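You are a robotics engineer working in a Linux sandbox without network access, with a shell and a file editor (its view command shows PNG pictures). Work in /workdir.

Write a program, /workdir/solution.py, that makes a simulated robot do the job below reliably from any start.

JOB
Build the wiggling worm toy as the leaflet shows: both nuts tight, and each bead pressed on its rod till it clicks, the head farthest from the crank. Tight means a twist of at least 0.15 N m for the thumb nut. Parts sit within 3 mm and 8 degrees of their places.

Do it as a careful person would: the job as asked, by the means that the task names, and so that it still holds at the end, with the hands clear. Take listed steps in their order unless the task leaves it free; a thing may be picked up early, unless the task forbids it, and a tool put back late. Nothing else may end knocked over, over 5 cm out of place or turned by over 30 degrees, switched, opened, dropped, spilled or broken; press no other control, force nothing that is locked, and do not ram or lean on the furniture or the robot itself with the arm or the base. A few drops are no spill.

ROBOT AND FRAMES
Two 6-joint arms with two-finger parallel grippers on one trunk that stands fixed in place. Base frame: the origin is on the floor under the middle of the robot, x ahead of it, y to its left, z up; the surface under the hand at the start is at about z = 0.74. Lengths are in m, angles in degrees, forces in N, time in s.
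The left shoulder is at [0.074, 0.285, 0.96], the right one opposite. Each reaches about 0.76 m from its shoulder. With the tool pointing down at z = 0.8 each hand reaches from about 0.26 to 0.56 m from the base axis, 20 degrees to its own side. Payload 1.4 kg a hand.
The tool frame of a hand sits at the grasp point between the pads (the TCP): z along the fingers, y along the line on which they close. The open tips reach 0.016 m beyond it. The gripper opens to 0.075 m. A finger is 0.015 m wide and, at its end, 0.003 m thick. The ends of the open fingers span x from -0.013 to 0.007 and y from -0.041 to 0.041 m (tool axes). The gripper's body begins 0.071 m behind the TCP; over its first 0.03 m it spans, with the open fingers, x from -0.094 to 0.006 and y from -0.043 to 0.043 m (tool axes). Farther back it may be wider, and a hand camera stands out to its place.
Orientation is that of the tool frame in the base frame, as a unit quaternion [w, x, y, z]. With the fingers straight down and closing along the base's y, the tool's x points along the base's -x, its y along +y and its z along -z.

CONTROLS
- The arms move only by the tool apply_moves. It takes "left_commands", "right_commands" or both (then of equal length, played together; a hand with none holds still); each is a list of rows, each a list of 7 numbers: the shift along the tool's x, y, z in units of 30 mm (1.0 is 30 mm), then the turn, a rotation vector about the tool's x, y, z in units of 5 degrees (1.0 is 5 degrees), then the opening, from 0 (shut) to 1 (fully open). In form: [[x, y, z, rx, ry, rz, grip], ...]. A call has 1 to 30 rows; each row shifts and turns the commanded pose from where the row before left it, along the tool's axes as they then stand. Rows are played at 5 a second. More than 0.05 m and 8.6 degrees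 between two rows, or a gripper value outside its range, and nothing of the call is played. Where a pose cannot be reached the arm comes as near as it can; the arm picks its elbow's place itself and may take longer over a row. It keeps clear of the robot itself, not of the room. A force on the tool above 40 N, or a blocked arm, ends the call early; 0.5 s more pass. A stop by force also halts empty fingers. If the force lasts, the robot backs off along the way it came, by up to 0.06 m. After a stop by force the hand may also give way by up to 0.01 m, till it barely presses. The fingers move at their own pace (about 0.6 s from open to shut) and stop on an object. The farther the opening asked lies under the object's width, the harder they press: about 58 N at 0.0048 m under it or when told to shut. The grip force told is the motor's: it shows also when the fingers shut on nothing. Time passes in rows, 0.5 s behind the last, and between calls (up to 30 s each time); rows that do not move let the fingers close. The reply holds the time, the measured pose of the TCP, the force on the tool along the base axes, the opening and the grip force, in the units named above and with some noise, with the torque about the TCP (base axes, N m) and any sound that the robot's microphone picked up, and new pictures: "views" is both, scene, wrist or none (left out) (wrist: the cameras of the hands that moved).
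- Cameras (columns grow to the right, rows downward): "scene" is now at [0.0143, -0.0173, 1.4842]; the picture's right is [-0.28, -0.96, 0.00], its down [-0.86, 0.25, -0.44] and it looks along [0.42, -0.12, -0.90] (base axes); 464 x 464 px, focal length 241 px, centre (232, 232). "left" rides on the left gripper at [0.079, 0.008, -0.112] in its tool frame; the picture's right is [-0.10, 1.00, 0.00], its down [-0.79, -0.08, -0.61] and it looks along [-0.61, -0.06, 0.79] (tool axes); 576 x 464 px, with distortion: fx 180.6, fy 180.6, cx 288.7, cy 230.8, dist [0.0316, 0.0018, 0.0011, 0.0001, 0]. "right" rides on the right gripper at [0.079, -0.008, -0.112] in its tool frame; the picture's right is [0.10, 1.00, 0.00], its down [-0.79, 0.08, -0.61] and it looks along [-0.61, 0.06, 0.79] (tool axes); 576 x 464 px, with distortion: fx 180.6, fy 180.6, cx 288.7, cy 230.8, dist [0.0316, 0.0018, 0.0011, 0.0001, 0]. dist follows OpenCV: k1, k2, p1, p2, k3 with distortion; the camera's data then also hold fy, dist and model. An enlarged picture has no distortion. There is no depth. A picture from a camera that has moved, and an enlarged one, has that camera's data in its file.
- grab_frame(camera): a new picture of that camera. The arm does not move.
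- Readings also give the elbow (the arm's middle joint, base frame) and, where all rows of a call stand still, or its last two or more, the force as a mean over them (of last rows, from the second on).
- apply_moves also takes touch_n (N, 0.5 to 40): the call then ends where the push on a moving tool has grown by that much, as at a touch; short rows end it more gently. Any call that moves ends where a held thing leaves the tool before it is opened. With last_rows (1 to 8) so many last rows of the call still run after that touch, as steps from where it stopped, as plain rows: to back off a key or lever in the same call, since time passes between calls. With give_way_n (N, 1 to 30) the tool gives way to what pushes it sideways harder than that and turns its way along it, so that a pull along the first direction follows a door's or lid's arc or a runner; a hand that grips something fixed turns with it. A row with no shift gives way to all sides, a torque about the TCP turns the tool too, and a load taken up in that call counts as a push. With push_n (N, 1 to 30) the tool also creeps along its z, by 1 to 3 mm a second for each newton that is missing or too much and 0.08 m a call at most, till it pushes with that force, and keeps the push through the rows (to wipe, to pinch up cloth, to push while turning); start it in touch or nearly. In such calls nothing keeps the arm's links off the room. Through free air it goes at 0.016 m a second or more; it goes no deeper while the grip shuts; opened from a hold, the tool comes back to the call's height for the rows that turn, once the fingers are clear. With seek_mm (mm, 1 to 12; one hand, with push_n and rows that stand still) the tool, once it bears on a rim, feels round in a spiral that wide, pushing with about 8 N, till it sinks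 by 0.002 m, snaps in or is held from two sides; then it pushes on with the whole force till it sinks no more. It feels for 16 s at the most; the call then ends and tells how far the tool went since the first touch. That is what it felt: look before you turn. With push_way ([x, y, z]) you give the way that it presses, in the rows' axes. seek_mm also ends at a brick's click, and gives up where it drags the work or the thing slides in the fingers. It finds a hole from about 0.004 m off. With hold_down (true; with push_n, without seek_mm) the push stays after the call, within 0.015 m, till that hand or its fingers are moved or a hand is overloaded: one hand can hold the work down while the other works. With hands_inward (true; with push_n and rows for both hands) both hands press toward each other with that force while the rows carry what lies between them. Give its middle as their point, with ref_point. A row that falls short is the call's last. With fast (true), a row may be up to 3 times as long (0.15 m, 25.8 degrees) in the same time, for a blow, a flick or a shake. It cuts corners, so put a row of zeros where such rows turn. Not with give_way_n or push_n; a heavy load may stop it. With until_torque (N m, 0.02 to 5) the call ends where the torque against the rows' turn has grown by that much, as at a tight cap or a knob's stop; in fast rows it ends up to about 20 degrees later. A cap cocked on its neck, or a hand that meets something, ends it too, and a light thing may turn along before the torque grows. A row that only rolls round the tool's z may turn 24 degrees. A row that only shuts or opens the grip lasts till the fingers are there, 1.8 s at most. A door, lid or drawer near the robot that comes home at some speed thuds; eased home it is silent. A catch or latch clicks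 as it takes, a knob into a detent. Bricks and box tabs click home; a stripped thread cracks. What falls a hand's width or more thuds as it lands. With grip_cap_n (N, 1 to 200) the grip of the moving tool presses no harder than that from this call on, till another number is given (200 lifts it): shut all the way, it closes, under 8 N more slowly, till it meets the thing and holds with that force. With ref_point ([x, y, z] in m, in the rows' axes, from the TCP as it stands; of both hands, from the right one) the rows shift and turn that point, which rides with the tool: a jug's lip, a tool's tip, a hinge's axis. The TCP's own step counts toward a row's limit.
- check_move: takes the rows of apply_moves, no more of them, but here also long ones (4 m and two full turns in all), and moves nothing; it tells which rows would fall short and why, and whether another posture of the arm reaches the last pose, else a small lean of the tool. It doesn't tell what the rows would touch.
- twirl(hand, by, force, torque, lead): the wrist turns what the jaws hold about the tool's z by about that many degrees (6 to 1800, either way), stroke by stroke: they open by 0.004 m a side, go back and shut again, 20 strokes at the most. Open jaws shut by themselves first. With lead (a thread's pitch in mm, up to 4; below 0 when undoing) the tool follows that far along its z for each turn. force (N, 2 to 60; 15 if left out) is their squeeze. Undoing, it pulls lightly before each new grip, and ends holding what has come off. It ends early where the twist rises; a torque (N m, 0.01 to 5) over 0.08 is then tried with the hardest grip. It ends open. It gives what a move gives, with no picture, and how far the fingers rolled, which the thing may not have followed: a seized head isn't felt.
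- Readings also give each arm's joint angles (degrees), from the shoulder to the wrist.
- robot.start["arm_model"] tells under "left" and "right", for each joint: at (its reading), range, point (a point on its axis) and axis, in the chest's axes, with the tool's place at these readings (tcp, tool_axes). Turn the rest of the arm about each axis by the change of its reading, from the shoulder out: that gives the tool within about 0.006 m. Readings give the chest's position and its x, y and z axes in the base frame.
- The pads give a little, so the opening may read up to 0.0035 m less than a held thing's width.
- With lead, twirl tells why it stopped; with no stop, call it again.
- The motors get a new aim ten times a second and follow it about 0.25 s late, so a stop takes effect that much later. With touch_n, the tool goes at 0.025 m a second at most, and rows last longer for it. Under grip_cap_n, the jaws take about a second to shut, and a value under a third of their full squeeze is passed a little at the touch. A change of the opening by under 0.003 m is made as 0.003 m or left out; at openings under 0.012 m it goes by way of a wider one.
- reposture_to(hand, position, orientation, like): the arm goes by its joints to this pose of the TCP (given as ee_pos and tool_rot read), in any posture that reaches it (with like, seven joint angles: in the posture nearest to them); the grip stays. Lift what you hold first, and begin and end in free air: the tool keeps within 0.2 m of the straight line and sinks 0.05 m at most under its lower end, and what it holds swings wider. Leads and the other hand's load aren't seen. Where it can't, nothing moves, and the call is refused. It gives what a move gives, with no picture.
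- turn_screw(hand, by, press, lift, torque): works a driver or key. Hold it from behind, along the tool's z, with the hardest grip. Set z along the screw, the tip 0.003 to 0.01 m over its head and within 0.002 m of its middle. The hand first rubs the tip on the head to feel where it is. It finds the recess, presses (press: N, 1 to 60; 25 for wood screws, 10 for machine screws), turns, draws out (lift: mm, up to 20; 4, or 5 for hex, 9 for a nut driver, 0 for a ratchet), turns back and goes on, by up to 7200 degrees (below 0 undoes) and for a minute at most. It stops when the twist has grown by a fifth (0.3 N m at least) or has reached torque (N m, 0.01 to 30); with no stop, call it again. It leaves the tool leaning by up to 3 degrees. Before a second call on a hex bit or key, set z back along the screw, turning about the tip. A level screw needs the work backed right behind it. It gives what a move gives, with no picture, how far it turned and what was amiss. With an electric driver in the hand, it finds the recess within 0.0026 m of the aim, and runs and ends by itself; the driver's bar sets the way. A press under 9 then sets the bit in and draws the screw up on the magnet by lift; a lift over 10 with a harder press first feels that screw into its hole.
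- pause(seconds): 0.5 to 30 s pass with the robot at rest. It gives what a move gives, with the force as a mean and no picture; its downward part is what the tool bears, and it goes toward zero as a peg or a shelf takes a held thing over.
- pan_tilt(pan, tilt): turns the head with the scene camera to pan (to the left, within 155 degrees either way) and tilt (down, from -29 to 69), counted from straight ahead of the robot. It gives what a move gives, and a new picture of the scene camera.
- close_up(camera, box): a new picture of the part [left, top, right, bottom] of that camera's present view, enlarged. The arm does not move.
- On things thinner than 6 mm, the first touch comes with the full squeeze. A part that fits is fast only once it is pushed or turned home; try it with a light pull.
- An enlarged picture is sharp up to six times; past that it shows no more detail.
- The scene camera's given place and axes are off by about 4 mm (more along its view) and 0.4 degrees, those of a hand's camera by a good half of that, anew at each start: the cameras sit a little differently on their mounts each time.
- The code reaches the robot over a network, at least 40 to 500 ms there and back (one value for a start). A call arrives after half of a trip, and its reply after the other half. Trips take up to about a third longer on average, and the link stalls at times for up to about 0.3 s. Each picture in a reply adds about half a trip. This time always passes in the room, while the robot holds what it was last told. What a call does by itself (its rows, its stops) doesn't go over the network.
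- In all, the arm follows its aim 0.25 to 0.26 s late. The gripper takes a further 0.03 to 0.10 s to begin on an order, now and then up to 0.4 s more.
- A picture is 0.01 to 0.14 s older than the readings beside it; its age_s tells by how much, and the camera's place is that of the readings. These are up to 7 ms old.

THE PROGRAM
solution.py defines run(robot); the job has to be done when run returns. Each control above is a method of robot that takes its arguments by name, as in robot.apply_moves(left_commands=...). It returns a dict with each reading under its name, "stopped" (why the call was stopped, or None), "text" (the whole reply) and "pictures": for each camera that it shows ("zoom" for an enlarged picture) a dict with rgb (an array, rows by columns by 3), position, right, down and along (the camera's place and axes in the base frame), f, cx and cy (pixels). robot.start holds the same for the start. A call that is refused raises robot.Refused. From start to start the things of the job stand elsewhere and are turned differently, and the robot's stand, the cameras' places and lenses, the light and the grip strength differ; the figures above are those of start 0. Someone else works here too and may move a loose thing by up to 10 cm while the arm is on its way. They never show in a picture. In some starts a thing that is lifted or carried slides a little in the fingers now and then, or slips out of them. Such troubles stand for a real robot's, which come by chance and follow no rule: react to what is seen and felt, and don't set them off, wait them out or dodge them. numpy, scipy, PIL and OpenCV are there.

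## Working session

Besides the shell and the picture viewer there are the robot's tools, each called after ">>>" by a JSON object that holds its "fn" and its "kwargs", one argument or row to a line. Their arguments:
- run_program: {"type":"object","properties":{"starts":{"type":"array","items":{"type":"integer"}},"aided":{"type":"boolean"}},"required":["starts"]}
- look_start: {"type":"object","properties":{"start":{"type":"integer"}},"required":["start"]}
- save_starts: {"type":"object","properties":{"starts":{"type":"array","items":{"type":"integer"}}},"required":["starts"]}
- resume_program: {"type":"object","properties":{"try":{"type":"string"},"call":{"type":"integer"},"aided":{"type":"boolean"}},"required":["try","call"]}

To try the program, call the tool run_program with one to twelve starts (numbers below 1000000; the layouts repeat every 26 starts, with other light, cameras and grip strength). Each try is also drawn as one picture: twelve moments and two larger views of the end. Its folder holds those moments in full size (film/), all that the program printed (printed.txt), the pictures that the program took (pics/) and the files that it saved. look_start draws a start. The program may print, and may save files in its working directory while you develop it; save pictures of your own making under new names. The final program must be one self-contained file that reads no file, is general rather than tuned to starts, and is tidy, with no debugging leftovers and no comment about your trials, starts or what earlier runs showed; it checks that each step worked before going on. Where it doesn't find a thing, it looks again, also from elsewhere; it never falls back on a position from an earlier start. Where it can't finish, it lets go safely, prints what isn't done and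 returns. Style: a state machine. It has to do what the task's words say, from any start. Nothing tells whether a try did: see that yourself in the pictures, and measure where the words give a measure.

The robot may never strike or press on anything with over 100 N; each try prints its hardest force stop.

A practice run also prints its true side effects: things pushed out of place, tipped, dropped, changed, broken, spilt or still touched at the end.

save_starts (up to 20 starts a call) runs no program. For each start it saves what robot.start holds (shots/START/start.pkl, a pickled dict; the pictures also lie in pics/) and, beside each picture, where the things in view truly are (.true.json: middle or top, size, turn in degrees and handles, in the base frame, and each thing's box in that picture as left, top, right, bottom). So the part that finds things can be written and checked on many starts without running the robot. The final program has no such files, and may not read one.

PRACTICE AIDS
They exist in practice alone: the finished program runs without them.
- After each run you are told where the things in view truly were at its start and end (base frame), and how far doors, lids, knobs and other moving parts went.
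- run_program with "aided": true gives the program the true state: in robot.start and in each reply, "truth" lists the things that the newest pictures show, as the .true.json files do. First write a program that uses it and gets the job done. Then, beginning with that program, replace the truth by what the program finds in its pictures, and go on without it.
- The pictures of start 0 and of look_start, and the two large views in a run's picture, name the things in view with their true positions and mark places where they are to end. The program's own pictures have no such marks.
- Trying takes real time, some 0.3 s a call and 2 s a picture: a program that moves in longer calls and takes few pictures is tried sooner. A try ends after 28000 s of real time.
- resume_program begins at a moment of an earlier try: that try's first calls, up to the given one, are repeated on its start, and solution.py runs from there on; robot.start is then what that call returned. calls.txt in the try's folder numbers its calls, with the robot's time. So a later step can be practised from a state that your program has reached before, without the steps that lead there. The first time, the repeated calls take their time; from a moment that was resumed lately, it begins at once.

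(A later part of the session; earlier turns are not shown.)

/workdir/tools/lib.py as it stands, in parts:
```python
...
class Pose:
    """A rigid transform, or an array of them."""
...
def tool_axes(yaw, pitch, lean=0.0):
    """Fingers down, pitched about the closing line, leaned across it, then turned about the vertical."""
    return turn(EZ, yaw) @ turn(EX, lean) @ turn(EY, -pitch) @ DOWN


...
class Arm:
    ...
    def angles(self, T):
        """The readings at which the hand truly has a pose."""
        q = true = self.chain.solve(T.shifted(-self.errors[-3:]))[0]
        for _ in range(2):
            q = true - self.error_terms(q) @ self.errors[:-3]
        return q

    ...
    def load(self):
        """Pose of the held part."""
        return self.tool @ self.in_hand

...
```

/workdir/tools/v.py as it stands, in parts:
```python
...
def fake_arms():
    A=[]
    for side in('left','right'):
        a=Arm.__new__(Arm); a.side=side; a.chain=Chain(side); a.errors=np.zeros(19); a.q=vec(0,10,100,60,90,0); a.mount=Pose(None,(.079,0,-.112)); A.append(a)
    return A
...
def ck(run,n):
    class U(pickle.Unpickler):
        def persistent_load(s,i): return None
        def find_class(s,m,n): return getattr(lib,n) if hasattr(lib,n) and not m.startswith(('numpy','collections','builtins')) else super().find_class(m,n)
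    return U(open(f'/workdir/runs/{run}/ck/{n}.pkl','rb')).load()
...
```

```bash
cd /workdir && sed -n 1071,1079p runs/034_start111/calls.txt | tr '\n' ';'; python3 - <<'EOF'
import glob,json,os
L=[l.split() for l in open('/workdir/runs/034_start111/calls.txt')]
n=sum(1 for l in L[:1077] if l[-1] in('close_up','pan_tilt','grab_frame'))
F=sorted(glob.glob('/workdir/runs/034_start111/pics/*.png'),key=lambda f:int(os.path.basename(f).split('_')[0])); print(n,len(F),F[:4],F[-1])
for f in F:
    j=json.load(open(f[:-3]+'json')); p=j.get('position') or j.get('pos')
    if p and p[2]<.83: print(os.path.basename(f),p,end='; ')
EOF
```

```text
1071 1453.2 s close_up;1072 1460.2 s apply_moves;1073 1460.3 s close_up;1074 1460.6 s close_up;1075 1462.2 s apply_moves;1076 1463.3 s apply_moves;1077 1463.5 s close_up;1078 1465.6 s apply_moves;1079 1467.0 s apply_moves;463 632 ['/workdir/runs/034_start111/pics/000_scene.png', '/workdir/runs/034_start111/pics/000_left.png', '/workdir/runs/034_start111/pics/000_right.png', '/workdir/runs/034_start111/pics/004_scene.png'] /workdir/runs/034_start111/pics/1527_zoom.png
1134_zoom.png [0.2444, -0.032, 0.768]; 1135_zoom.png [0.2444, -0.032, 0.768]; 1138_zoom.png [0.2449, -0.0318, 0.7522]; 1141_zoom.png [0.2444, -0.0312, 0.7732]; 1142_zoom.png [0.2444, -0.0312, 0.7732]; 1145_zoom.png [0.2422, -0.033, 0.7515]; 1148_zoom.png [0.2431, -0.0333, 0.7706]; 1149_zoom.png [0.2431, -0.0333, 0.7706]; 1153_zoom.png [0.242, -0.0331, 0.7515]; 1156_zoom.png [0.2427, -0.0323, 0.7714]; 1157_zoom.png [0.2427, -0.0323, 0.7714]; 1160_zoom.png [0.2422, -0.0331, 0.7515]; 1163_zoom.png [0.2434, -0.0331, 0.7716]; 1164_zoom.png [0.2435, -0.0332, 0.7714]; 1167_zoom.png [0.243, -0.0309, 0.7518]; 1170_zoom.png [0.2443, -0.0304, 0.7717]; 1171_zoom.png [0.2443, -0.0304, 0.7717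]; 1174_zoom.png [0.2428, -0.0326, 0.7515]; 1203_zoom.png [0.2409, -0.0342, 0.8041]; 1204_zoom.png [0.2409, -0.0342, 0.8041]; 1207_zoom.png [0.241, -0.0307, 0.7757]; 1214_zoom.png [0.2668, -0.0772, 0.8252]; 1215_zoom.png [0.2668, -0.0772, 0.8252]; 1289_zoom.png [0.5308, -0.5077, 0.8146]; 1290_zoom.png [0.5308, -0.5077, 0.8146]; 1296_zoom.png [0.4738, -0.3694, 0.8102]; 1297_zoom.png [0.4738, -0.3694, 0.8102]; 1300_zoom.png [0.4763, -0.3644, 0.782]; 1304_zoom.png [0.4755, -0.3678, 0.8066]; 1305_zoom.png [0.4755, -0.3677, 0.8066]; 1322_zoom.png [0.3136, 0.0239, 0.824]; 1323_zoom.png [0.3136, 0.0239, 0.824]; 1328_zoom.png [0.3571, -0.3218, 0.8219]; 1329_zoom.png [0.3571, -0.3218, 0.8219]; 1333_zoom.png [0.2211, 0.0102, 0.769]; 1334_zoom.png [0.2211, 0.0102, 0.769]; 1371_zoom.png [0.3159, 0.0271, 0.8232]; 1372_zoom.png [0.3159, 0.0271, 0.8232]; 1377_zoom.png [0.3554, -0.3207, 0.8213]; 1378_zoom.png [0.3554, -0.3207, 0.8213]; 1416_zoom.png [0.2325, -0.3408, 0.8181]; 1417_zoom.png [0.2325, -0.3408, 0.8181]; 1420_zoom.png [0.2311, -0.3404, 0.7901]; 1425_zoom.png [0.233, -0.3399, 0.8181]; 1426_zoom.png [0.233, -0.3399, 0.8181]; 1443_zoom.png [0.3578, 0.0186, 0.8068]; 1444_zoom.png [0.3578, 0.0186, 0.8068]; 
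```

View /workdir/runs/034_start111/film/09_1400s.png

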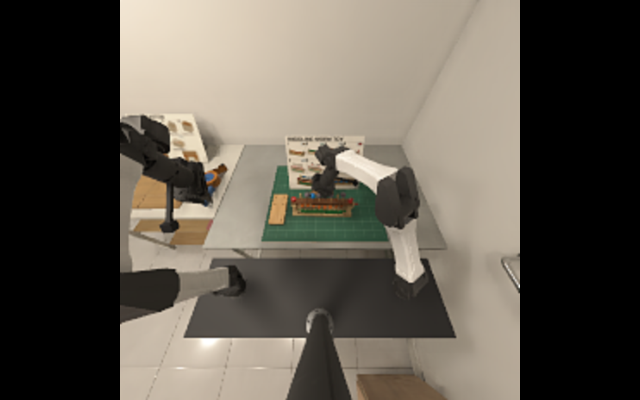

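```bash
cd /workdir/tools && cat > t2.py <<'EOF'
from v import *
a=fake_arms()[1]
for p,z,x in((20,1.1,.28),(30,1.1,.28),(36,1.1,.28),(36,1.1,.3)): print(p,a.angles(Pose(tool_axes(-15*a.chain.sign,p),(x,-.36*a.chain.sign,z))).round())
for s in (114,128): print(ck(f'034_start{s}',31 if s==114 else 39).arms[1].errors[6:16].round(1))
EOF
python3 t2.py; cd ..; tools/l1 034_start123 1210 1275 " miss | hover|stroke left|placed|twist|TEXT| look |seen " 150 | cut -c1-2500; sed -n '/def track_toy/,/def track_cams/p' src/find.py; cat src/bead.py
```

```text
20 [-15. -12.  86.  85.  90.  -0.]
30 [-15. -21.  95.  76.  90.  -0.]
36 [-15. -26. 101.  70.  90.  -0.]
36 [-14. -23.  99.  68.  91.   1.]
[ 0.3 -0.8  1.3 -5.2  1.1 -1.4  0.1 -0.1  1.   0.8]
[ 0.1  0.8  0.8 -5.6  0.9  1.5 -0.2 -0.   1.9  0.7]
1210 toy bar [0.01 0.13] 0.033 0.583 297; 1210 cams 2.771 0.689 62 [1.11]; 1212 toy bar [-0.06 -0.07] -0.01 0.601 306; 1213 CHOOSE []; 1213 INSPECT ; 1216 toy bar [-0.28 -0.43] 0.032 0.575 264; 1216 cams 7.531 0.958 69 [1.13]; 1216 eyes 0.207; 1216 inspect [] phase 7.531 face 180 sway [3.43 2.68 3.76 3.84 2.59 3.84 2.32 5.07] toy [-3.17 5.55 0.] 0.891; 1216 FACE ; 1216 stroke right (40, 50, 80); 1220 toy bar [0.05 0.22] -0.016 0.606 168; 1221 eyes 0.936; 1221 marks [2.61 3.82 -1.76] 0.7 56; 1221 face True 104.989; 1231 toy bar [0.25 -0.56] -0.341 0.41 135; 1232 eyes 1.097; 1232 marks [1.72 2.67 -1.58] 0.9 72; 1232 face True 75.566; 1240 toy bar [0.15 -0.13] 0.035 0.382 122; 1240 RECOVER ; 1242 toy bar [-0.28 0.3] 0.356 0.547 164; 1242 CHOOSE []; 1242 INSPECT ; 1244 toy bar [-0.02 0.05] -0.025 0.577 261; 1244 cams 6.86 0.958 69 [1.11]; 1244 eyes 1.101; 1244 marks [3.85 1.48 -0.34] 0.713 57; 1244 inspect [] phase 6.86 face 46.448 sway [4.18 2.63 4.11 4.07 2.58 4.27 2.73 4.05] toy [-3.17 5.55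 0.] 0.865; 1244 FACE ; 1244 stroke right (40, 50, 80); 1247 toy bar [0.06 -0.14] -0.023 0.57 166; 1248 eyes 1.328; 1248 marks [1.87 2.27 2.41] 0.762 61; 1248 face True 45.292; 1258 toy bar [0.28 -0.3] -0.251 0.42 137; 1259 eyes 1.237; 1259 marks [2.68 -1.03 0.69] 0.938 75; 1259 face True 15.901; 1269 toy bar [0.04 0.05] -0.033 0.431 141; 1270 eyes 1.051; 1270 marks [2.55 -0.2 -3.82] 0.875 70; 1270 face True 1.461; 1270 INSPECT ; 1273 toy bar [-0.38 0.31] 0.289 0.565 253; 1273 cams 6.376 0.861 62 [1.11]; 1273 eyes 1.2; 1273 marks [1.09 0.42 0.22] 0.838 67; 1273 inspect [] phase 6.376 face 3.151 sway [4.48 2.58 4.47 4.18 2.5 4.6 2.84 3.81] toy [-3.17 5.47 0.] 0.846; 1273 END [] cpu 99.139; 
    def track_toy(self, views):
        """Follows the toy, which is light and slides: by its bar once that is on, else by its frame.
        Tells whether the views show it."""
        bar = self.fitted("bar", 0)
        kind, on_toy = ("bar", self.toy.inv() @ bar.pose) if bar else ("frame", Pose())
        pose = self.toy @ on_toy  # DEV

        def fit_from(toy, reaches):
            return self.fit(views, kind, toy @ on_toy, reaches, mm(4, 4, 0), (0, 0, 1.5))

        fit = fit_from(self.toy, FINE)
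        for span in (15, 40, 100):
            if fit.share < (0.56 if span == 15 else 0.45):
                guesses = [self.toy, *self.seek(views, "frame", self.toy, mm(span, span, 0), (0, 0, min(0.4 * span, 30)))]
                other = max((fit_from(guess, WIDE) for guess in guesses), key=lambda f: f.share)
                fit = other if other.share > fit.share + 0.05 else fit
        log("   toy", kind, (pose.inv() @ fit.pose).p[:2] * 1e3, np.degrees(rotvec(pose.R.T @ fit.pose.R)[2]), fit.share, fit.count)  # DEV
        dbg("toy", views, fit, toy=self.toy, pose=fit.pose)  # DEV
        if fit.share > 0.4 and fit.count > 40:
            self.move_toy(fit.pose @ on_toy.inv())
            return True
        return False

    def track_cams(self, views):


# ---------------------------------------------------------------- which way a bead lies
# A bead's hole opens along its -z, and the head looks along its -x. Rings on a bead: how far out, and radius.
BORE, MOUTH, PUPIL, WHITE = mm(11.15, 4.25), mm(12.4, 5.48), mm(15.05, 1.62), mm(14.43, 3.88)
EYES = np.array([turn(EZ, side) @ turn(EY, 18.2) @ -EX for side in (20.9, -20.9)])


def spread_ways(n):
    """Directions spread evenly all round."""
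    z, a = np.linspace(-1, 1, n + 2)[1:-1], np.arange(n) * np.pi * (3 - np.sqrt(5))
    return np.c_[np.sqrt(1 - z * z) * np.cos(a), np.sqrt(1 - z * z) * np.sin(a), z]


def shown(view, middle, ways, least):
    """Which directions from a bead's middle face the camera by a least cosine, with no finger in between."""
    free = view.sample(view.project(middle + BEAD_R * ways), view.blocked) < 0.5
    return free & (ways @ unit(view.pose.p - middle) > least)


def on_rings(view, image, middle, ways, out, radius):
    """Samples of an image on a ring round each of many directions from a bead's middle."""
    u = np.cross(ways, EZ)
    u /= np.linalg.norm(u, axis=1, keepdims=True)
    a = np.arange(12)[:, None] * np.pi / 6
    spokes = u[:, None] * np.cos(a) + np.cross(ways, u)[:, None] * np.sin(a)
    return view.sample(view.project(middle + out * ways[:, None] + radius * spokes), image)


def fit_marks(view, guess, ways, rings):
    """A bead's pose from rings round some of its own directions, or None where the view doesn't bear them out."""
    rows = np.vstack([ring(out * way, way, radius, 20) for way in ways for out, radius in rings])

    def shape(x, _):
        return placed(guess.turned(rot(x)), rows), np.repeat(shown(view, guess.p, ways @ guess.R.T, 0.28), 40)

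    fit = Fit([view], shape, 0 * EZ, [0.08] * 3, mm(1.2, 0.8, 0.5, 0.4))
    log("   marks", np.degrees(fit.x), fit.share, fit.count)  # DEV
    return guess.turned(rot(fit.x)) if fit.share > 0.55 else None


def pose_by_hole(view, middle):
    """A bead's pose, if a view shows its hole."""
    ways, tone = spread_ways(3000), np.log(view.img.sum(2) + 20)
    ways = ways[shown(view, middle, ways, 0.3)]
    around, within = (on_rings(view, tone, middle, ways, *size) for size in (mm(12, 7.2), mm(11.5, 3)))
    darker = np.sort(around - within, 1)[:, 2]
    log("   hole", darker.max(initial=0))  # DEV
    if darker.max(initial=0) < 0.15:
        return None
    return fit_marks(view, Pose(swing(-EZ, ways[np.argmax(darker)]), middle), -EZ[None], (BORE, MOUTH))


def pose_by_eyes(view, middle):
    """The pose of the head as it stands upright, if a view shows an eye."""
    spins = np.array([turn(EZ, yaw) @ turn(EY, nod) for yaw in range(0, 360, 2) for nod in (-6, -3, 0, 3, 6)])
    votes = np.zeros(len(spins))
    for ways in (spins @ eye for eye in EYES):
        pupil = on_rings(view, view.val, middle, ways, PUPIL[0], 0.0006).mean(1)
        white, tint = (on_rings(view, image, middle, ways, WHITE[0], 0.0028) for image in (view.val, view.sat))
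        likeness = np.mean(tint < 0.5, 1) * np.clip(1.2 - pupil / (np.median(white, 1) + 0.01), 0, 1)
        votes += shown(view, middle, ways, 0.35) * (likeness - 0.3)
    log("   eyes", votes.max())  # DEV
    if votes.max() < 0.35:
        return None
    return fit_marks(view, Pose(spins[np.argmax(votes)], middle), EYES, (PUPIL, WHITE))
```

```bash
cd /workdir && sed -n '/def in_sight/,/def track_toy/p' src/find.py; python3 tools/show.py 034_start123 1240_toy 1244_toy c=2 s=1
```

```text
    def in_sight(self, view, points, own=None, boxes=TOY_BOXES):
        """Which points neither the kit nor the robot hide in a view. They may belong to a part of their own."""
        others = [part for part in self.parts
                  if not (own and part.kind == own.kind and (part.kind in SCREENS or part.pose.gap(own.pose)[0] < 0.02))]
        screens = self.screens(others, own.pose if own and own.kind == "frame" else None, boxes)
        seen = view.sample(view.project(points), view.blocked) < 0.5
        for pose, solids in screens:
            back = pose.inv()
            seen &= ~behind(back @ points, back @ view.pose.p, solids)
        for part in others:
            if part.kind in BEADS and (own or part.place is not None):
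                seen &= ~behind_ball(points, view.pose.p, part.pose.p, BEAD_R)
        return seen

    def fit(self, views, kind, pose, reaches, shift=0.004, tilt=4.0, axes=np.eye(3), pivot=None):
        """Pose of a part near a guess, which is good to shift (m) and tilt (degrees) along each of the axes."""
        sigma = np.r_[np.broadcast_to(shift, 3), np.radians(np.broadcast_to(tilt, 3)) * (kind not in BEADS), kind in SWELL]
        free = np.eye(7)[:, sigma > 0]

        def at(x):
            return pose.turned(rot(axes @ free[3:6] @ x), pivot).shifted(axes @ free[:3] @ x)

        def shape(x, view):
            now = at(x)
            rows, seen = OUTLINES[kind](now.inv() @ view.pose.p)
            return placed(now, rows * np.r_[1 + SWELL.get(kind, 0 * EZ) * (free[6] @ x), 1, 1, 1]), seen

        def sight(x, view, points):
            return self.in_sight(view, points, Part(kind, at(x)))

        def colour(view):
            return COLOURS[kind](view) | (kind in BEADS and COLOURS["grey"](view) | (view.val < 0.14))

        fit = Fit(views, shape, np.zeros(free.shape[1]), sigma @ free, reaches, colour if kind in COLOURS else None, sight)
        fit.pose = at(fit.x)
        return fit

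    def shows(self, view, part):
        """Whether a view would show most of a part."""
        points = part.pose @ part.balls()[:, :3] + 0.004 * EZ
        return np.mean(self.in_sight(view, points, part) & view.inside(view.project(points), 10)) > 0.5

    def seek(self, views, kind, pose, shift, tilt, axes=np.eye(3), pivot=None):
        """Likely poses of a part that may be off a guess by as much as shift (m) and tilt (degrees)."""
        def at(x):
            return pose.turned(rot(x[:, 3:] @ axes.T), pivot).shifted(x[:, :3] @ axes.T)

        outlines, masks = [], [COLOURS.get(kind, COLOURS["bar"])(view) for view in views]
        for view in views:
            rows, seen = OUTLINES[kind](pose.inv() @ view.pose.p)
            rows = rows[seen & self.in_sight(view, pose @ rows[:, :3], Part(kind, pose))]
            outlines.append(rows[::1 + len(rows) // 200])
        return at(likeliest(views, outlines, masks, at, np.r_[shift, np.radians(tilt)], max(shift) / 12))

    def move_toy(self, pose):
        shift, self.toy = pose @ self.toy.inv(), pose
        for part in self.parts:
            if part.place is not None:
                part.pose = shift @ part.pose

    def track_toy(self, views):
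4
```

View /workdir/v/a.png

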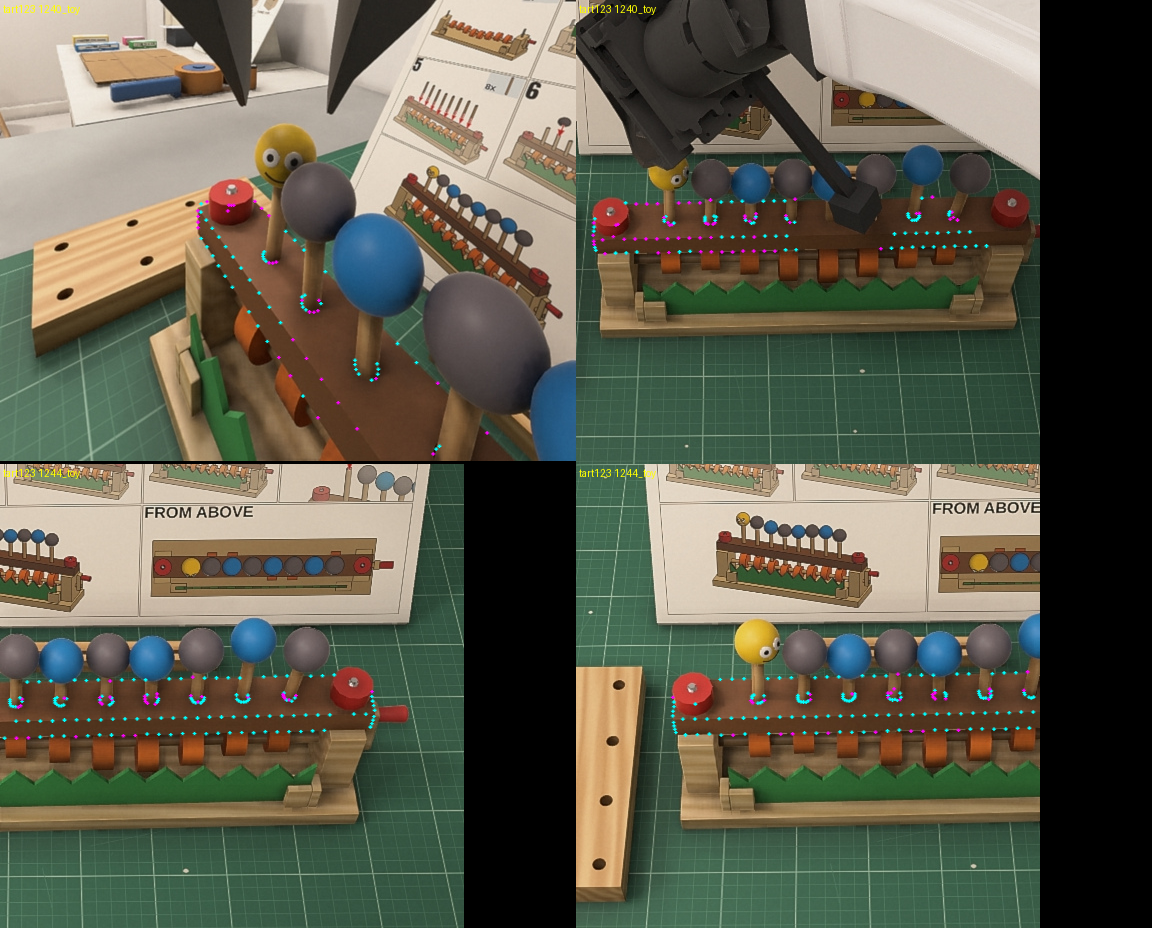

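```bash
cd /workdir && grep -h " toy bar" runs/034*/log.txt | awk '{print $(NF-1)}' | sort -n | awk '{a[NR]=$1} END {print NR, a[1],a[2],a[3],a[5],a[10],a[20],a[50],a[int(NR/2)]}'; grep -n "^SCREENS" -A2 src/kit.py; echo; tools/l1 034_start107 91 200 " miss | toy | hover|stroke left|twist|TEXT| look |in hand" 130 | cut -c1-1500; echo; tools/l1 034_start107 1239 1380 " miss | toy | hover|stroke left|twist|TEXT| look |in hand|seen|placed|marks|eyes|cams" 170 | cut -c1-1800; echo; tools/l1 034_start113 895 1345 " miss | toy | hover|stroke left|twist|TEXT| look |in hand|placed|marks|cams|press|gripped|TAKE|INSERT|RELEASE|PRESS|APPROACH" 150 | cut -c1-6000
```

```text
1482 0.382 0.41 0.42 0.434 0.464 0.486 0.559 0.724
126:SCREENS = {"bar": (-BAR_HALF, BAR_HALF), "card": (mm(-1.5, -126, 0), mm(1.5, 126, 40))}
127-# Each part as a rounded box: middle, half sizes, radius.
128-BULK = {

91 seen bar [0.5 -0.21 0.15] [-0.07 -0.63 -0.12] 0.937 404; 91 placed bar 0 [0.39 -0.2 0.15] 0.635; 91 CHOOSE [('bar', 0)]; 91 CHOOSE [('nut', 0)]; 91 APPROACH ; 91 plan right 1.625 at [-98.9 -189.09 7.16] [-3. 22. 140. -14. 81. -16.] pitch [33.98 2.01] ; 95 seen nut [0. 0. 0.] [0. 0. 0.] 0.0 0; 96 seen nut [0. 0. 0.] [0. 0. 0.] 0.0 0; 96 CHOOSE [('nut', 0)]; 96 APPROACH ; 96 plan right 1.69 at [-157.56 -125.11 6.96] [9. 15. 152. -20. 84. -8.] pitch [34. -0.4] ; 99 seen nut [-0.54 -0.02 0.03] [-0.59 0.35 0.22] 0.933 140; 99 TAKE ; 104 gripped 24.3 [0.27 -0.18 -0.5] 54.3; 107 INSERT ; 135 RELEASE ; 140 seen nut [-0.42 -0.05 0.18] [0. 0. 7.4] 0.713 159; 140 placed nut 0 [-0.48 -0.15 6.18] 0.0; 140 CHOOSE [('nut', 0)]; 140 SCREW ; 146 seen nut [-0.24 -0.12 0.08] [0. 0. 7.36] 0.776 177; 146 placed nut 0 [-0.72 -0.27 6.26] 0.0; 153 seen nut [0.38 0.87 -0.14] [0. 0. 0.79] 0.947 142; 153 placed nut 0 [-0.35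 0.6 5.79] 0.0; 168 seen nut [0.29 -0.08 -0.03] [0. 0. -1.03] 0.966 141; 168 placed nut 0 [-0.06 0.52 4.77] 0.0; 183 seen nut [0.01 -0. 0.01] [0. 0. -0.7] 0.962 127; 183 placed nut 0 [-0.05 0.52 3.78] 0.0; 198 seen nut [0.09 0.04 0.03] [0. 0. -0.4] 0.965 136; 198 placed nut 0 [0.04 0.56 2.81] 0.0; 

1239 CHOOSE []; 1239 INSPECT ; 1242 FACE ; 1247 face False 180; 1258 face False 140.0; 1268 face False 100.0; 1278 face False 60.0; 1289 face False 20.0; 1299 face True 5.526; 1309 face True 5.35; 1319 face True 6.138; 1329 face True 6.48; 1339 face True 5.473; 1350 face True 4.084; 1359 face True 3.064; 1370 face True 1.246; 1370 INSPECT ; 1373 END [] cpu 96.201; 

904 seen rod [1.06 0.82 0.34] [-2.61 4.53 -0.09] 0.96 121; 918 seen rod [-0.08 0.07 -0.03] [-0.65 0.03 0.01] 0.937 118; 931 seen rod [0.32 -0.03 -0.23] [0.47 0.91 -0.05] 0.921 116; 948 seen grey [0.17 0.45 0.36] [0. 0. 0.] 0.78 142; 948 CHOOSE [('grey', 3)]; 953 seen grey [-0. -0.25 0.67] [0. 0. 0.] 0.849 135; 970 seen grey [-0.34 -1.11 -1.48] [0. 0. 0.] 0.893 159; 970 CHOOSE [('grey', 5)]; 970 EXAMINE ; 974 hole 0.053; 977 hole 0.059; 977 tilt 0.0 unseen 91 height 12.012 ('body bead', array([-1.03, -4.44, 0.5]), {'yaw': 54.0, 'tilt': 0}); 977 CHOOSE [('grey', 5)]; 977 plan right 0.868 at [-180.58 -179.22 3.5] [17. 15. 149. -14. 97. 13.] pitch [28. -0.] ; 981 seen grey [0.05 -0.1 0.] [0. 0. 0.] 0.771 111; 981 hole 0.064; 995 seen rod [-1.27 0.36 -0.38] [-0.85 -3.42 -0.04] 0.896 129; 1009 seen rod [-0.89 -0.16 0.01] [1.04 -1.51 0.03] 0.91 131; 1025 seen grey [2.32 -0.19 0.99] [0. 0. 0.] 0.918 179; 1025 CHOOSE [('grey', 5)]; 1030 seen grey [-0.11 0.13 -0.67] [0. 0. 0.] 0.885 161; 1044 seen grey [0.83 -1.51 -1.4] [0. 0. 0.] 0.876 169; 1044 CHOOSE [('grey', 7)]; 1044 EXAMINE ; 1048 hole 0.893; 1048 tilt 179.855 unseen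 162 height 12.5 ('body bead', array([63.13, 27.51, 0.5]), {'yaw': 108.0, 'tilt': 0}); 1048 CHOOSE [('grey', 7)]; 1048 plan right 17.154 at [-141.1 -386.41 3.5] [-23. 21. 150. -34. 95. 4.] pitch [40. 0.] (array([-155. , -240. , 13.5]), 116); 1052 seen grey [1.46 -0.42 0.] [0. 0. 0.] 0.833 120; 1052 hole 1.07; 1061 SET_DOWN ; 1067 down [0.5 -0.25 1.12]; 1069 CHOOSE [('grey', 7)]; 1069 EXAMINE ; 1073 hole 1.124; 1073 tilt 142.349 unseen 161 height 12.5 ('body bead', array([36.22, -109.47, -9.5]), {'yaw': 108.0, 'tilt': 0}); 1073 CHOOSE [('grey', 7)]; 1073 plan right 12.715 at [-122.4 -248.07 13.5] [6. 19. 141. -12. 109. 29.] pitch [34. -0.] (array([-155. , -240. , 13.5]), 80); 1077 seen grey [-4.19 -2.42 0.] [0. 0. 0.] 0.799 115; 1077 hole 0.061; 1087 SET_DOWN ; 1093 down [0.17 0.83 0.39]; 1095 CHOOSE [('grey', 7)]; 1095 EXAMINE ; 1099 hole 0.23; 1102 hole 0.231; 1106 hole 0.114; 1109 hole 0.075; 1109 tilt 45.549 unseen 50 height 13.179 ('body bead', array([36.57, -110.56, -9.5]), {'yaw': 108.0, 'tilt': 0}); 1109 CHOOSE [('grey', 7)]; 1109 plan right 1.808 at [-122.82 -247. 13.5] [2. 20. 138. -7. 97. 14.] pitch [28. -0.] (array([-155. , -240. , 12.5]), 2); 1113 seen grey [-0.31 -2.44 0.] [0. 0. 0.] 0.917 132; 1113 hole 0.045; 1121 SET_DOWN ; 1127 down [-1.65 -0.38 2.3]; 1129 CHOOSE [('grey', 7)]; 1129 EXAMINE ; 1133 hole 0.002; 1136 hole 0.075; 1140 hole 0.078; 1143 hole 0.104; 1143 tilt 64.907 unseen 47 height 13.221 ('body bead', array([38.25, -109.36, -8.5]), {'yaw': 108.0, 'tilt': 0}); 1143 CHOOSE [('grey', 7)]; 1143 plan right 3.048 at [-124.43 -248.3 12.5] [-0. 18. 145. -20. 89. -2.] pitch [34. -0.] (array([-155. , -190. , 13.5]), 6); 1147 seen grey [-0.6 4.54 0.] [0. 0. 0.] 0.854 123; 1147 hole 0.132; 1155 SET_DOWN ; 1161 down [-0.4 -0.04 1.03]; 1163 CHOOSE [('grey',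 7)]; 1163 EXAMINE ; 1167 hole 0.01; 1170 hole 0.021; 1174 hole 0.059; 1177 hole 0.268; 1177 tilt 64.978 unseen 47 height 13.294 ('thumb nut', array([129.09, 39.27, 84.5]), {'yaw': 75.0, 'tilt': 0}); 1177 CHOOSE [('grey', 7)]; 1177 plan right 2.469 at [-126.27 -197.95 13.5] [10. 18. 144. -19. 95. 7.] pitch [34. -0.] (array([-155. , -190. , 12.5]), 4); 1181 seen grey [5.86 -3.06 0.] [0. 0. 0.] 0.812 117; 1181 hole 0.287; 1181 CHOOSE [('grey', 7)]; 1181 plan right 2.741 at [-120.24 -200.66 13.5] [10. 40. 100. 39. 90. -21.] pitch [-2. 0.] (array([-155. , 110. , 13.5]), 5); 1184 seen grey [-0.19 0.34 0.] [0. 0. 0.] 0.882 127; 1184 hole 0.028; 1193 SET_DOWN ; 1199 down [0.03 0.92 -0.18]; 1201 CHOOSE [('grey', 7)]; 1201 EXAMINE ; 1205 hole 0.005; 1210 hole 0.051; 1210 tilt 0.0 unseen 80 height 12.216 ('grass card', array([105.25, -113.64, 21.5]), {'yaw': -93.0, 'tilt': 0}); 1210 CHOOSE [('grey', 7)]; 1211 plan right 0.745 at [-144.37 102.41 13.5] [46. 43. 97. 9. 90. -0.] pitch [28. 0.] ; 1215 seen grey [-2.66 -0.84 0.] [0. 0. 0.] 0.917 132; 1215 hole 0.02; 1230 seen rod [0.66 -0.18 -0.33] [-0.07 0.98 0.03] 0.882 127; 1242 seen rod [-0.21 0.07 0.14] [-0.53 -0.76 0.01] 0.931 134; 1258 seen grey [0.61 0. 0.64] [0. 0. 0.] 0.865 166; 1258 CHOOSE [('grey', 7)]; 1263 seen grey [-0.36 -0.58 0.37] [0. 0. 0.] 0.793 146; 1277 seen grey [0.56 -3.53 -1.54] [0. 0. 0.] 0.787 159; 1277 CHOOSE [('blue', 2)]; 1277 plan right 1.672 at [105.37 -294.27 12.5] [-7. 55. 76. 12. 85. -7.] pitch [34. -0.] ; 1281 seen blue [-0.46 -0.03 0.] [0. 0. 0.] 0.91 131; 1281 hole 0.03; 1298 seen rod [-0.72 0.1 -0.06] [0.04 -2.76 -0.05] 0.884 76; 1315 seen blue [0.01 0.39 1.03] [0. 0. 0.] 0.878 137; 1315 CHOOSE [('blue', 2)]; 1320 seen blue [0.34 -0.13 0.5] [0. 0. 0.] 0.876 120; 1332 seen blue [0.4 -2.22 -1.51] [0.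 0. 0.] 0.887 141; 1332 CHOOSE [('blue', 4)]; 1332 EXAMINE ; 1337 hole 0.066; 1340 hole 0.151; 1340 tilt 0.0 unseen 103 height 11.863 ('body bead', array([-1.51, -4.5 , 0.5]), {'yaw': 108.0, 'tilt': 0}); 1340 CHOOSE [('blue', 4)]; 1340 plan right 1.707 at [-79.04 -350.57 3.5] [-16. 31. 118. 7. 89. -3.] pitch [22. 0.] ; 1344 seen blue [-0.46 0.24 0.] [0. 0. 0.] 0.908 129; 1344 hole 0.035; 
```

```bash
cd /workdir && python3 tools/show.py 034_start113 1099_ex 110*_ex 113*_ex 114*_ex 116*_ex 117*_ex c=4 s=0.5 m=0
```

```text
12
```

View /workdir/v/a.png

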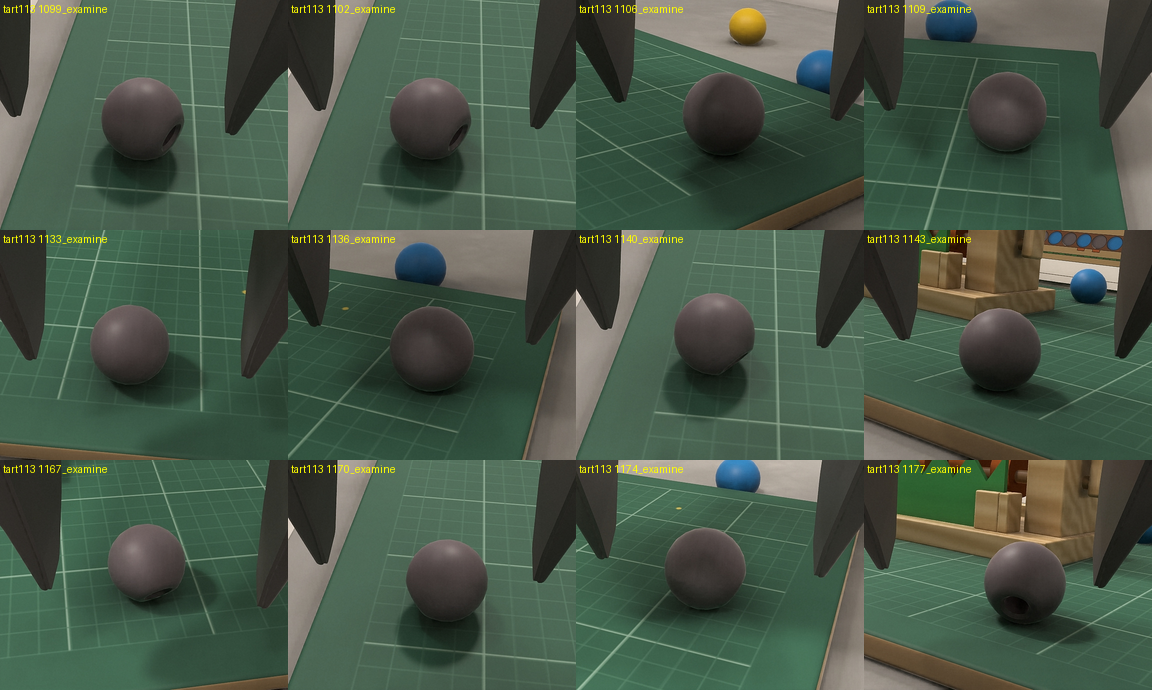

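View /workdir/runs/034_start123/film.png

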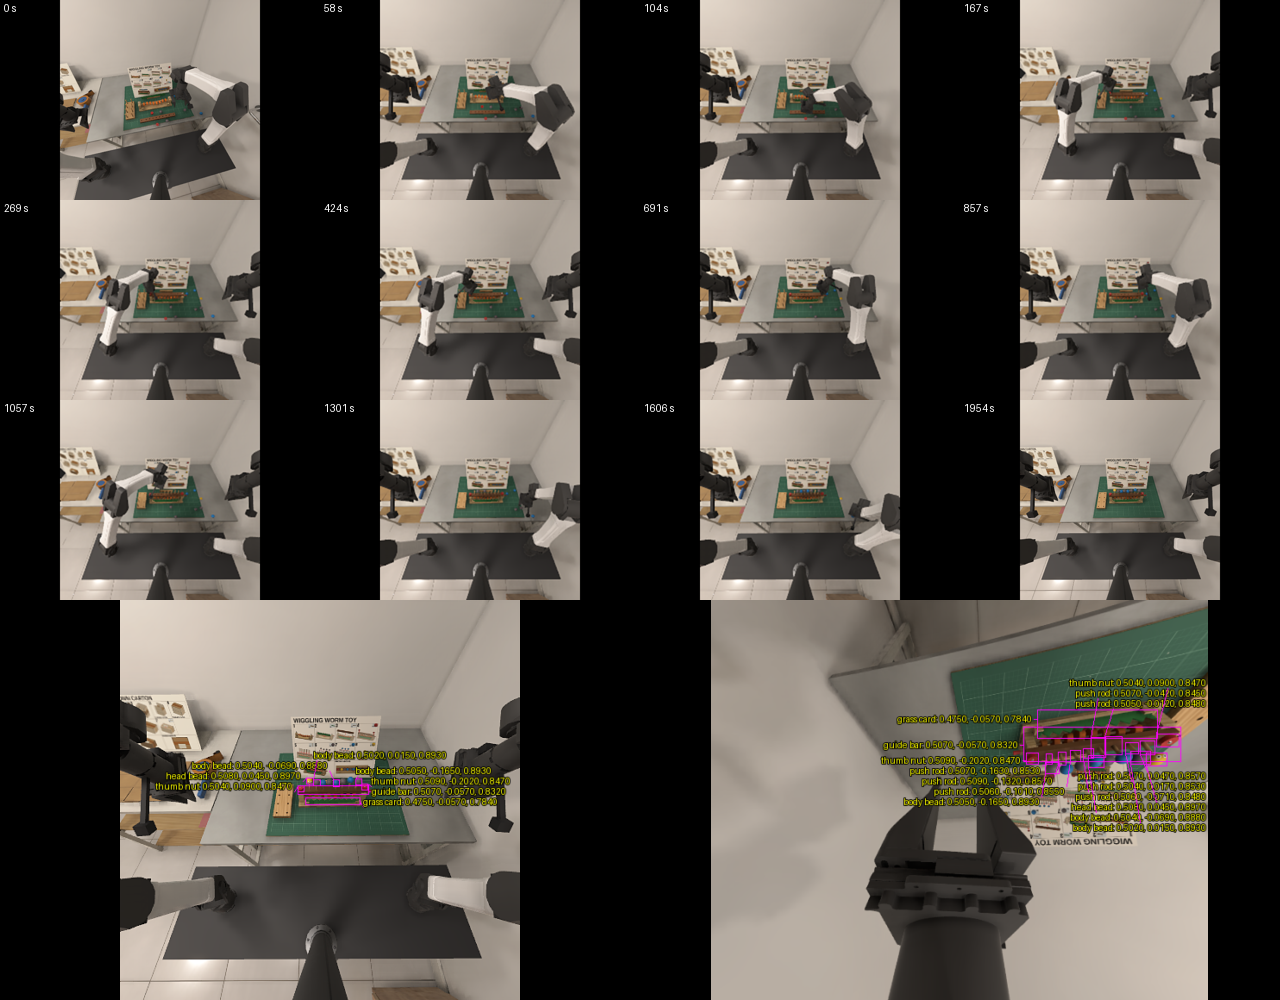

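```bash
cd /workdir && grep -h -A2 " hole " runs/0{28,34}*/log.txt | sed 's/^\[[0-9 ]*\] *//' | tr '\n' ' ' | sed 's/hole/\nhole/g' | awk '$2>0.1 && $2<0.45 {print}' | sort -k2 -n | sed 's/  */ /g; s/look.*//' | cut -c1-70 | tr '\n' '|'
```

```text
hole 0.101 TAKE |hole 0.101 TAKE |hole 0.104 tilt 64.907 unseen 47 height 13.221 ('body bead', array([ 3|hole 0.108 TAKE |hole 0.11 TAKE |hole 0.11 tilt 0.0 unseen 113 height 12.07 ('head bead', array([-1.51,|hole 0.111 |hole 0.111 |hole 0.112 tilt 27.44 unseen 44 height 13.362 ('thumb nut', array([150|hole 0.113 TAKE |hole 0.113 |hole 0.114 |hole 0.116 |hole 0.117 TAKE |hole 0.121 |hole 0.123 TAKE |hole 0.123 TAKE |hole 0.123 |hole 0.123 |hole 0.126 TAKE TEXT the right forearm leant on something, up to 5 N -|hole 0.126 TAKE |hole 0.126 |hole 0.127 TAKE |hole 0.13 TAKE |hole 0.132 TAKE |hole 0.135 TAKE |hole 0.136 TAKE |hole 0.136 |hole 0.15 TAKE |hole 0.151 marks [1.78 3.89 3.74] 0.125 5 tilt 0.0 unseen 103 height 1|hole 0.155 marks [-0.95 -3.24 -1.29] 0.3 12 |hole 0.157 marks [-0.48 0.56 2.74] 0.25 10 tilt 0.0 unseen 77 height 1|hole 0.166 marks [ 0.6 1.08 -1.6 ] 0.125 5 TAKE -- |hole 0.17 marks [0. 0. 0.] 0.0 0 |hole 0.175 marks [-1.98 -1.4 -0.76] 0.6 24 tilt 52.557 unseen 92 heigh|hole 0.176 marks [-0.04 -0.15 -0.01] 0.0 0 TAKE -- |hole 0.179 marks [-0.99 2.27 1.69] 0.125 5 tilt 0.0 unseen 92 height 1|hole 0.182 marks [ 0.26 -0.52 0.99] 0.6 24 tilt 88.106 unseen 160 heig|hole 0.183 marks [1.02 0.18 1.03] 0.075 3 tilt 0.0 unseen 110 height 1|hole 0.194 marks [-0. 0. 0.] 0.0 0 tilt 0.0 unseen 86 height 11.832 ('|hole 0.198 marks [2.22 1.07 0.38] 0.325 13 tilt 38.937 unseen 32 heigh|hole 0.204 marks [ 0.16 -0.79 0.92] 0.425 17 |hole 0.206 marks [ 0.64 -0.08 -0.3 ] 0.35 14 tilt 39.528 unseen 24 hei|hole 0.209 marks [ 0.22 -0.04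 -0.75] 0.3 12 |hole 0.213 marks [3.72 3.7 1.8 ] 0.475 19 |hole 0.214 marks [ 0.34 -0.75 -1.44] 0.075 3 tilt 0.0 unseen 102 heigh|hole 0.23 marks [ 1.91 3.62 -0.82] 0.325 13 |hole 0.231 marks [-0.2 -0.34 -0.56] 0.35 14 |hole 0.232 marks [-2.02 -6.84 5.45] 0.8 32 CHOOSE [('head', 0)] -- |hole 0.234 marks [-1.06 -2.57 -5.24] 0.25 10 |hole 0.259 marks [ 1.44 0.9 -0.49] 0.25 10 TAKE -- |hole 0.259 marks [-0.53 -1.22 0.88] 0.3 12 |hole 0.262 marks [ 1.83 -2.44 -3.77] 0.4 16 |hole 0.268 marks [ 0.78 -2.52 -0.63] 0.15 6 tilt 64.978 unseen 47 heig|hole 0.279 marks [ 0.01 -2.01 2.39] 0.425 17 |hole 0.279 marks [-0.95 -6.53 -0.04] 0.475 19 tilt 62.197 unseen 53 he|hole 0.283 marks [0.14 0.96 0.96] 0.125 5 tilt 0.0 unseen 103 height 1|hole 0.284 marks [-2.16 5.45 -3.33] 0.3 12 |hole 0.287 marks [ 2.94 -1.5 -3.04] 0.6 24 CHOOSE [('grey', 7)] -- |hole 0.295 marks [ 0.2 -3.12 -3.25] 0.65 26 tilt 84.452 unseen 162 hei|hole 0.296 marks [-0.13 -2.02 -0.02] 0.525 21 TAKE -- |hole 0.308 marks [-3.94 -4.88 -2.12] 0.525 21 |hole 0.342 marks [ 3.02 -5.88 -2.41] 0.975 39 CHOOSE [('head', 0)] -- |hole 0.344 marks [ 2.28 -1.41 5.09] 0.375 15 |hole 0.353 marks [ 1.61 1.22 -1.79] 0.3 12 tilt 78.807 unseen 52 heigh|hole 0.358 marks [ 0.99 -3.65 -2. ] 0.45 18 |hole 0.367 marks [ 0.2 0.21 -1.77] 0.6 24 tilt 80.801 unseen 160 heigh|hole 0.369 marks [ 2.72 -1.26 1.72] 0.8 32 CHOOSE [('grey', 7)] -- |hole 0.369 marks [-0.38 -1.05 -1.94] 0.225 9 |hole 0.417 marks [ 3.27 0.8 -5.49] 0.45 18 |hole 0.425 marks [1.64 3.18 0.38] 0.425 17 |
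```

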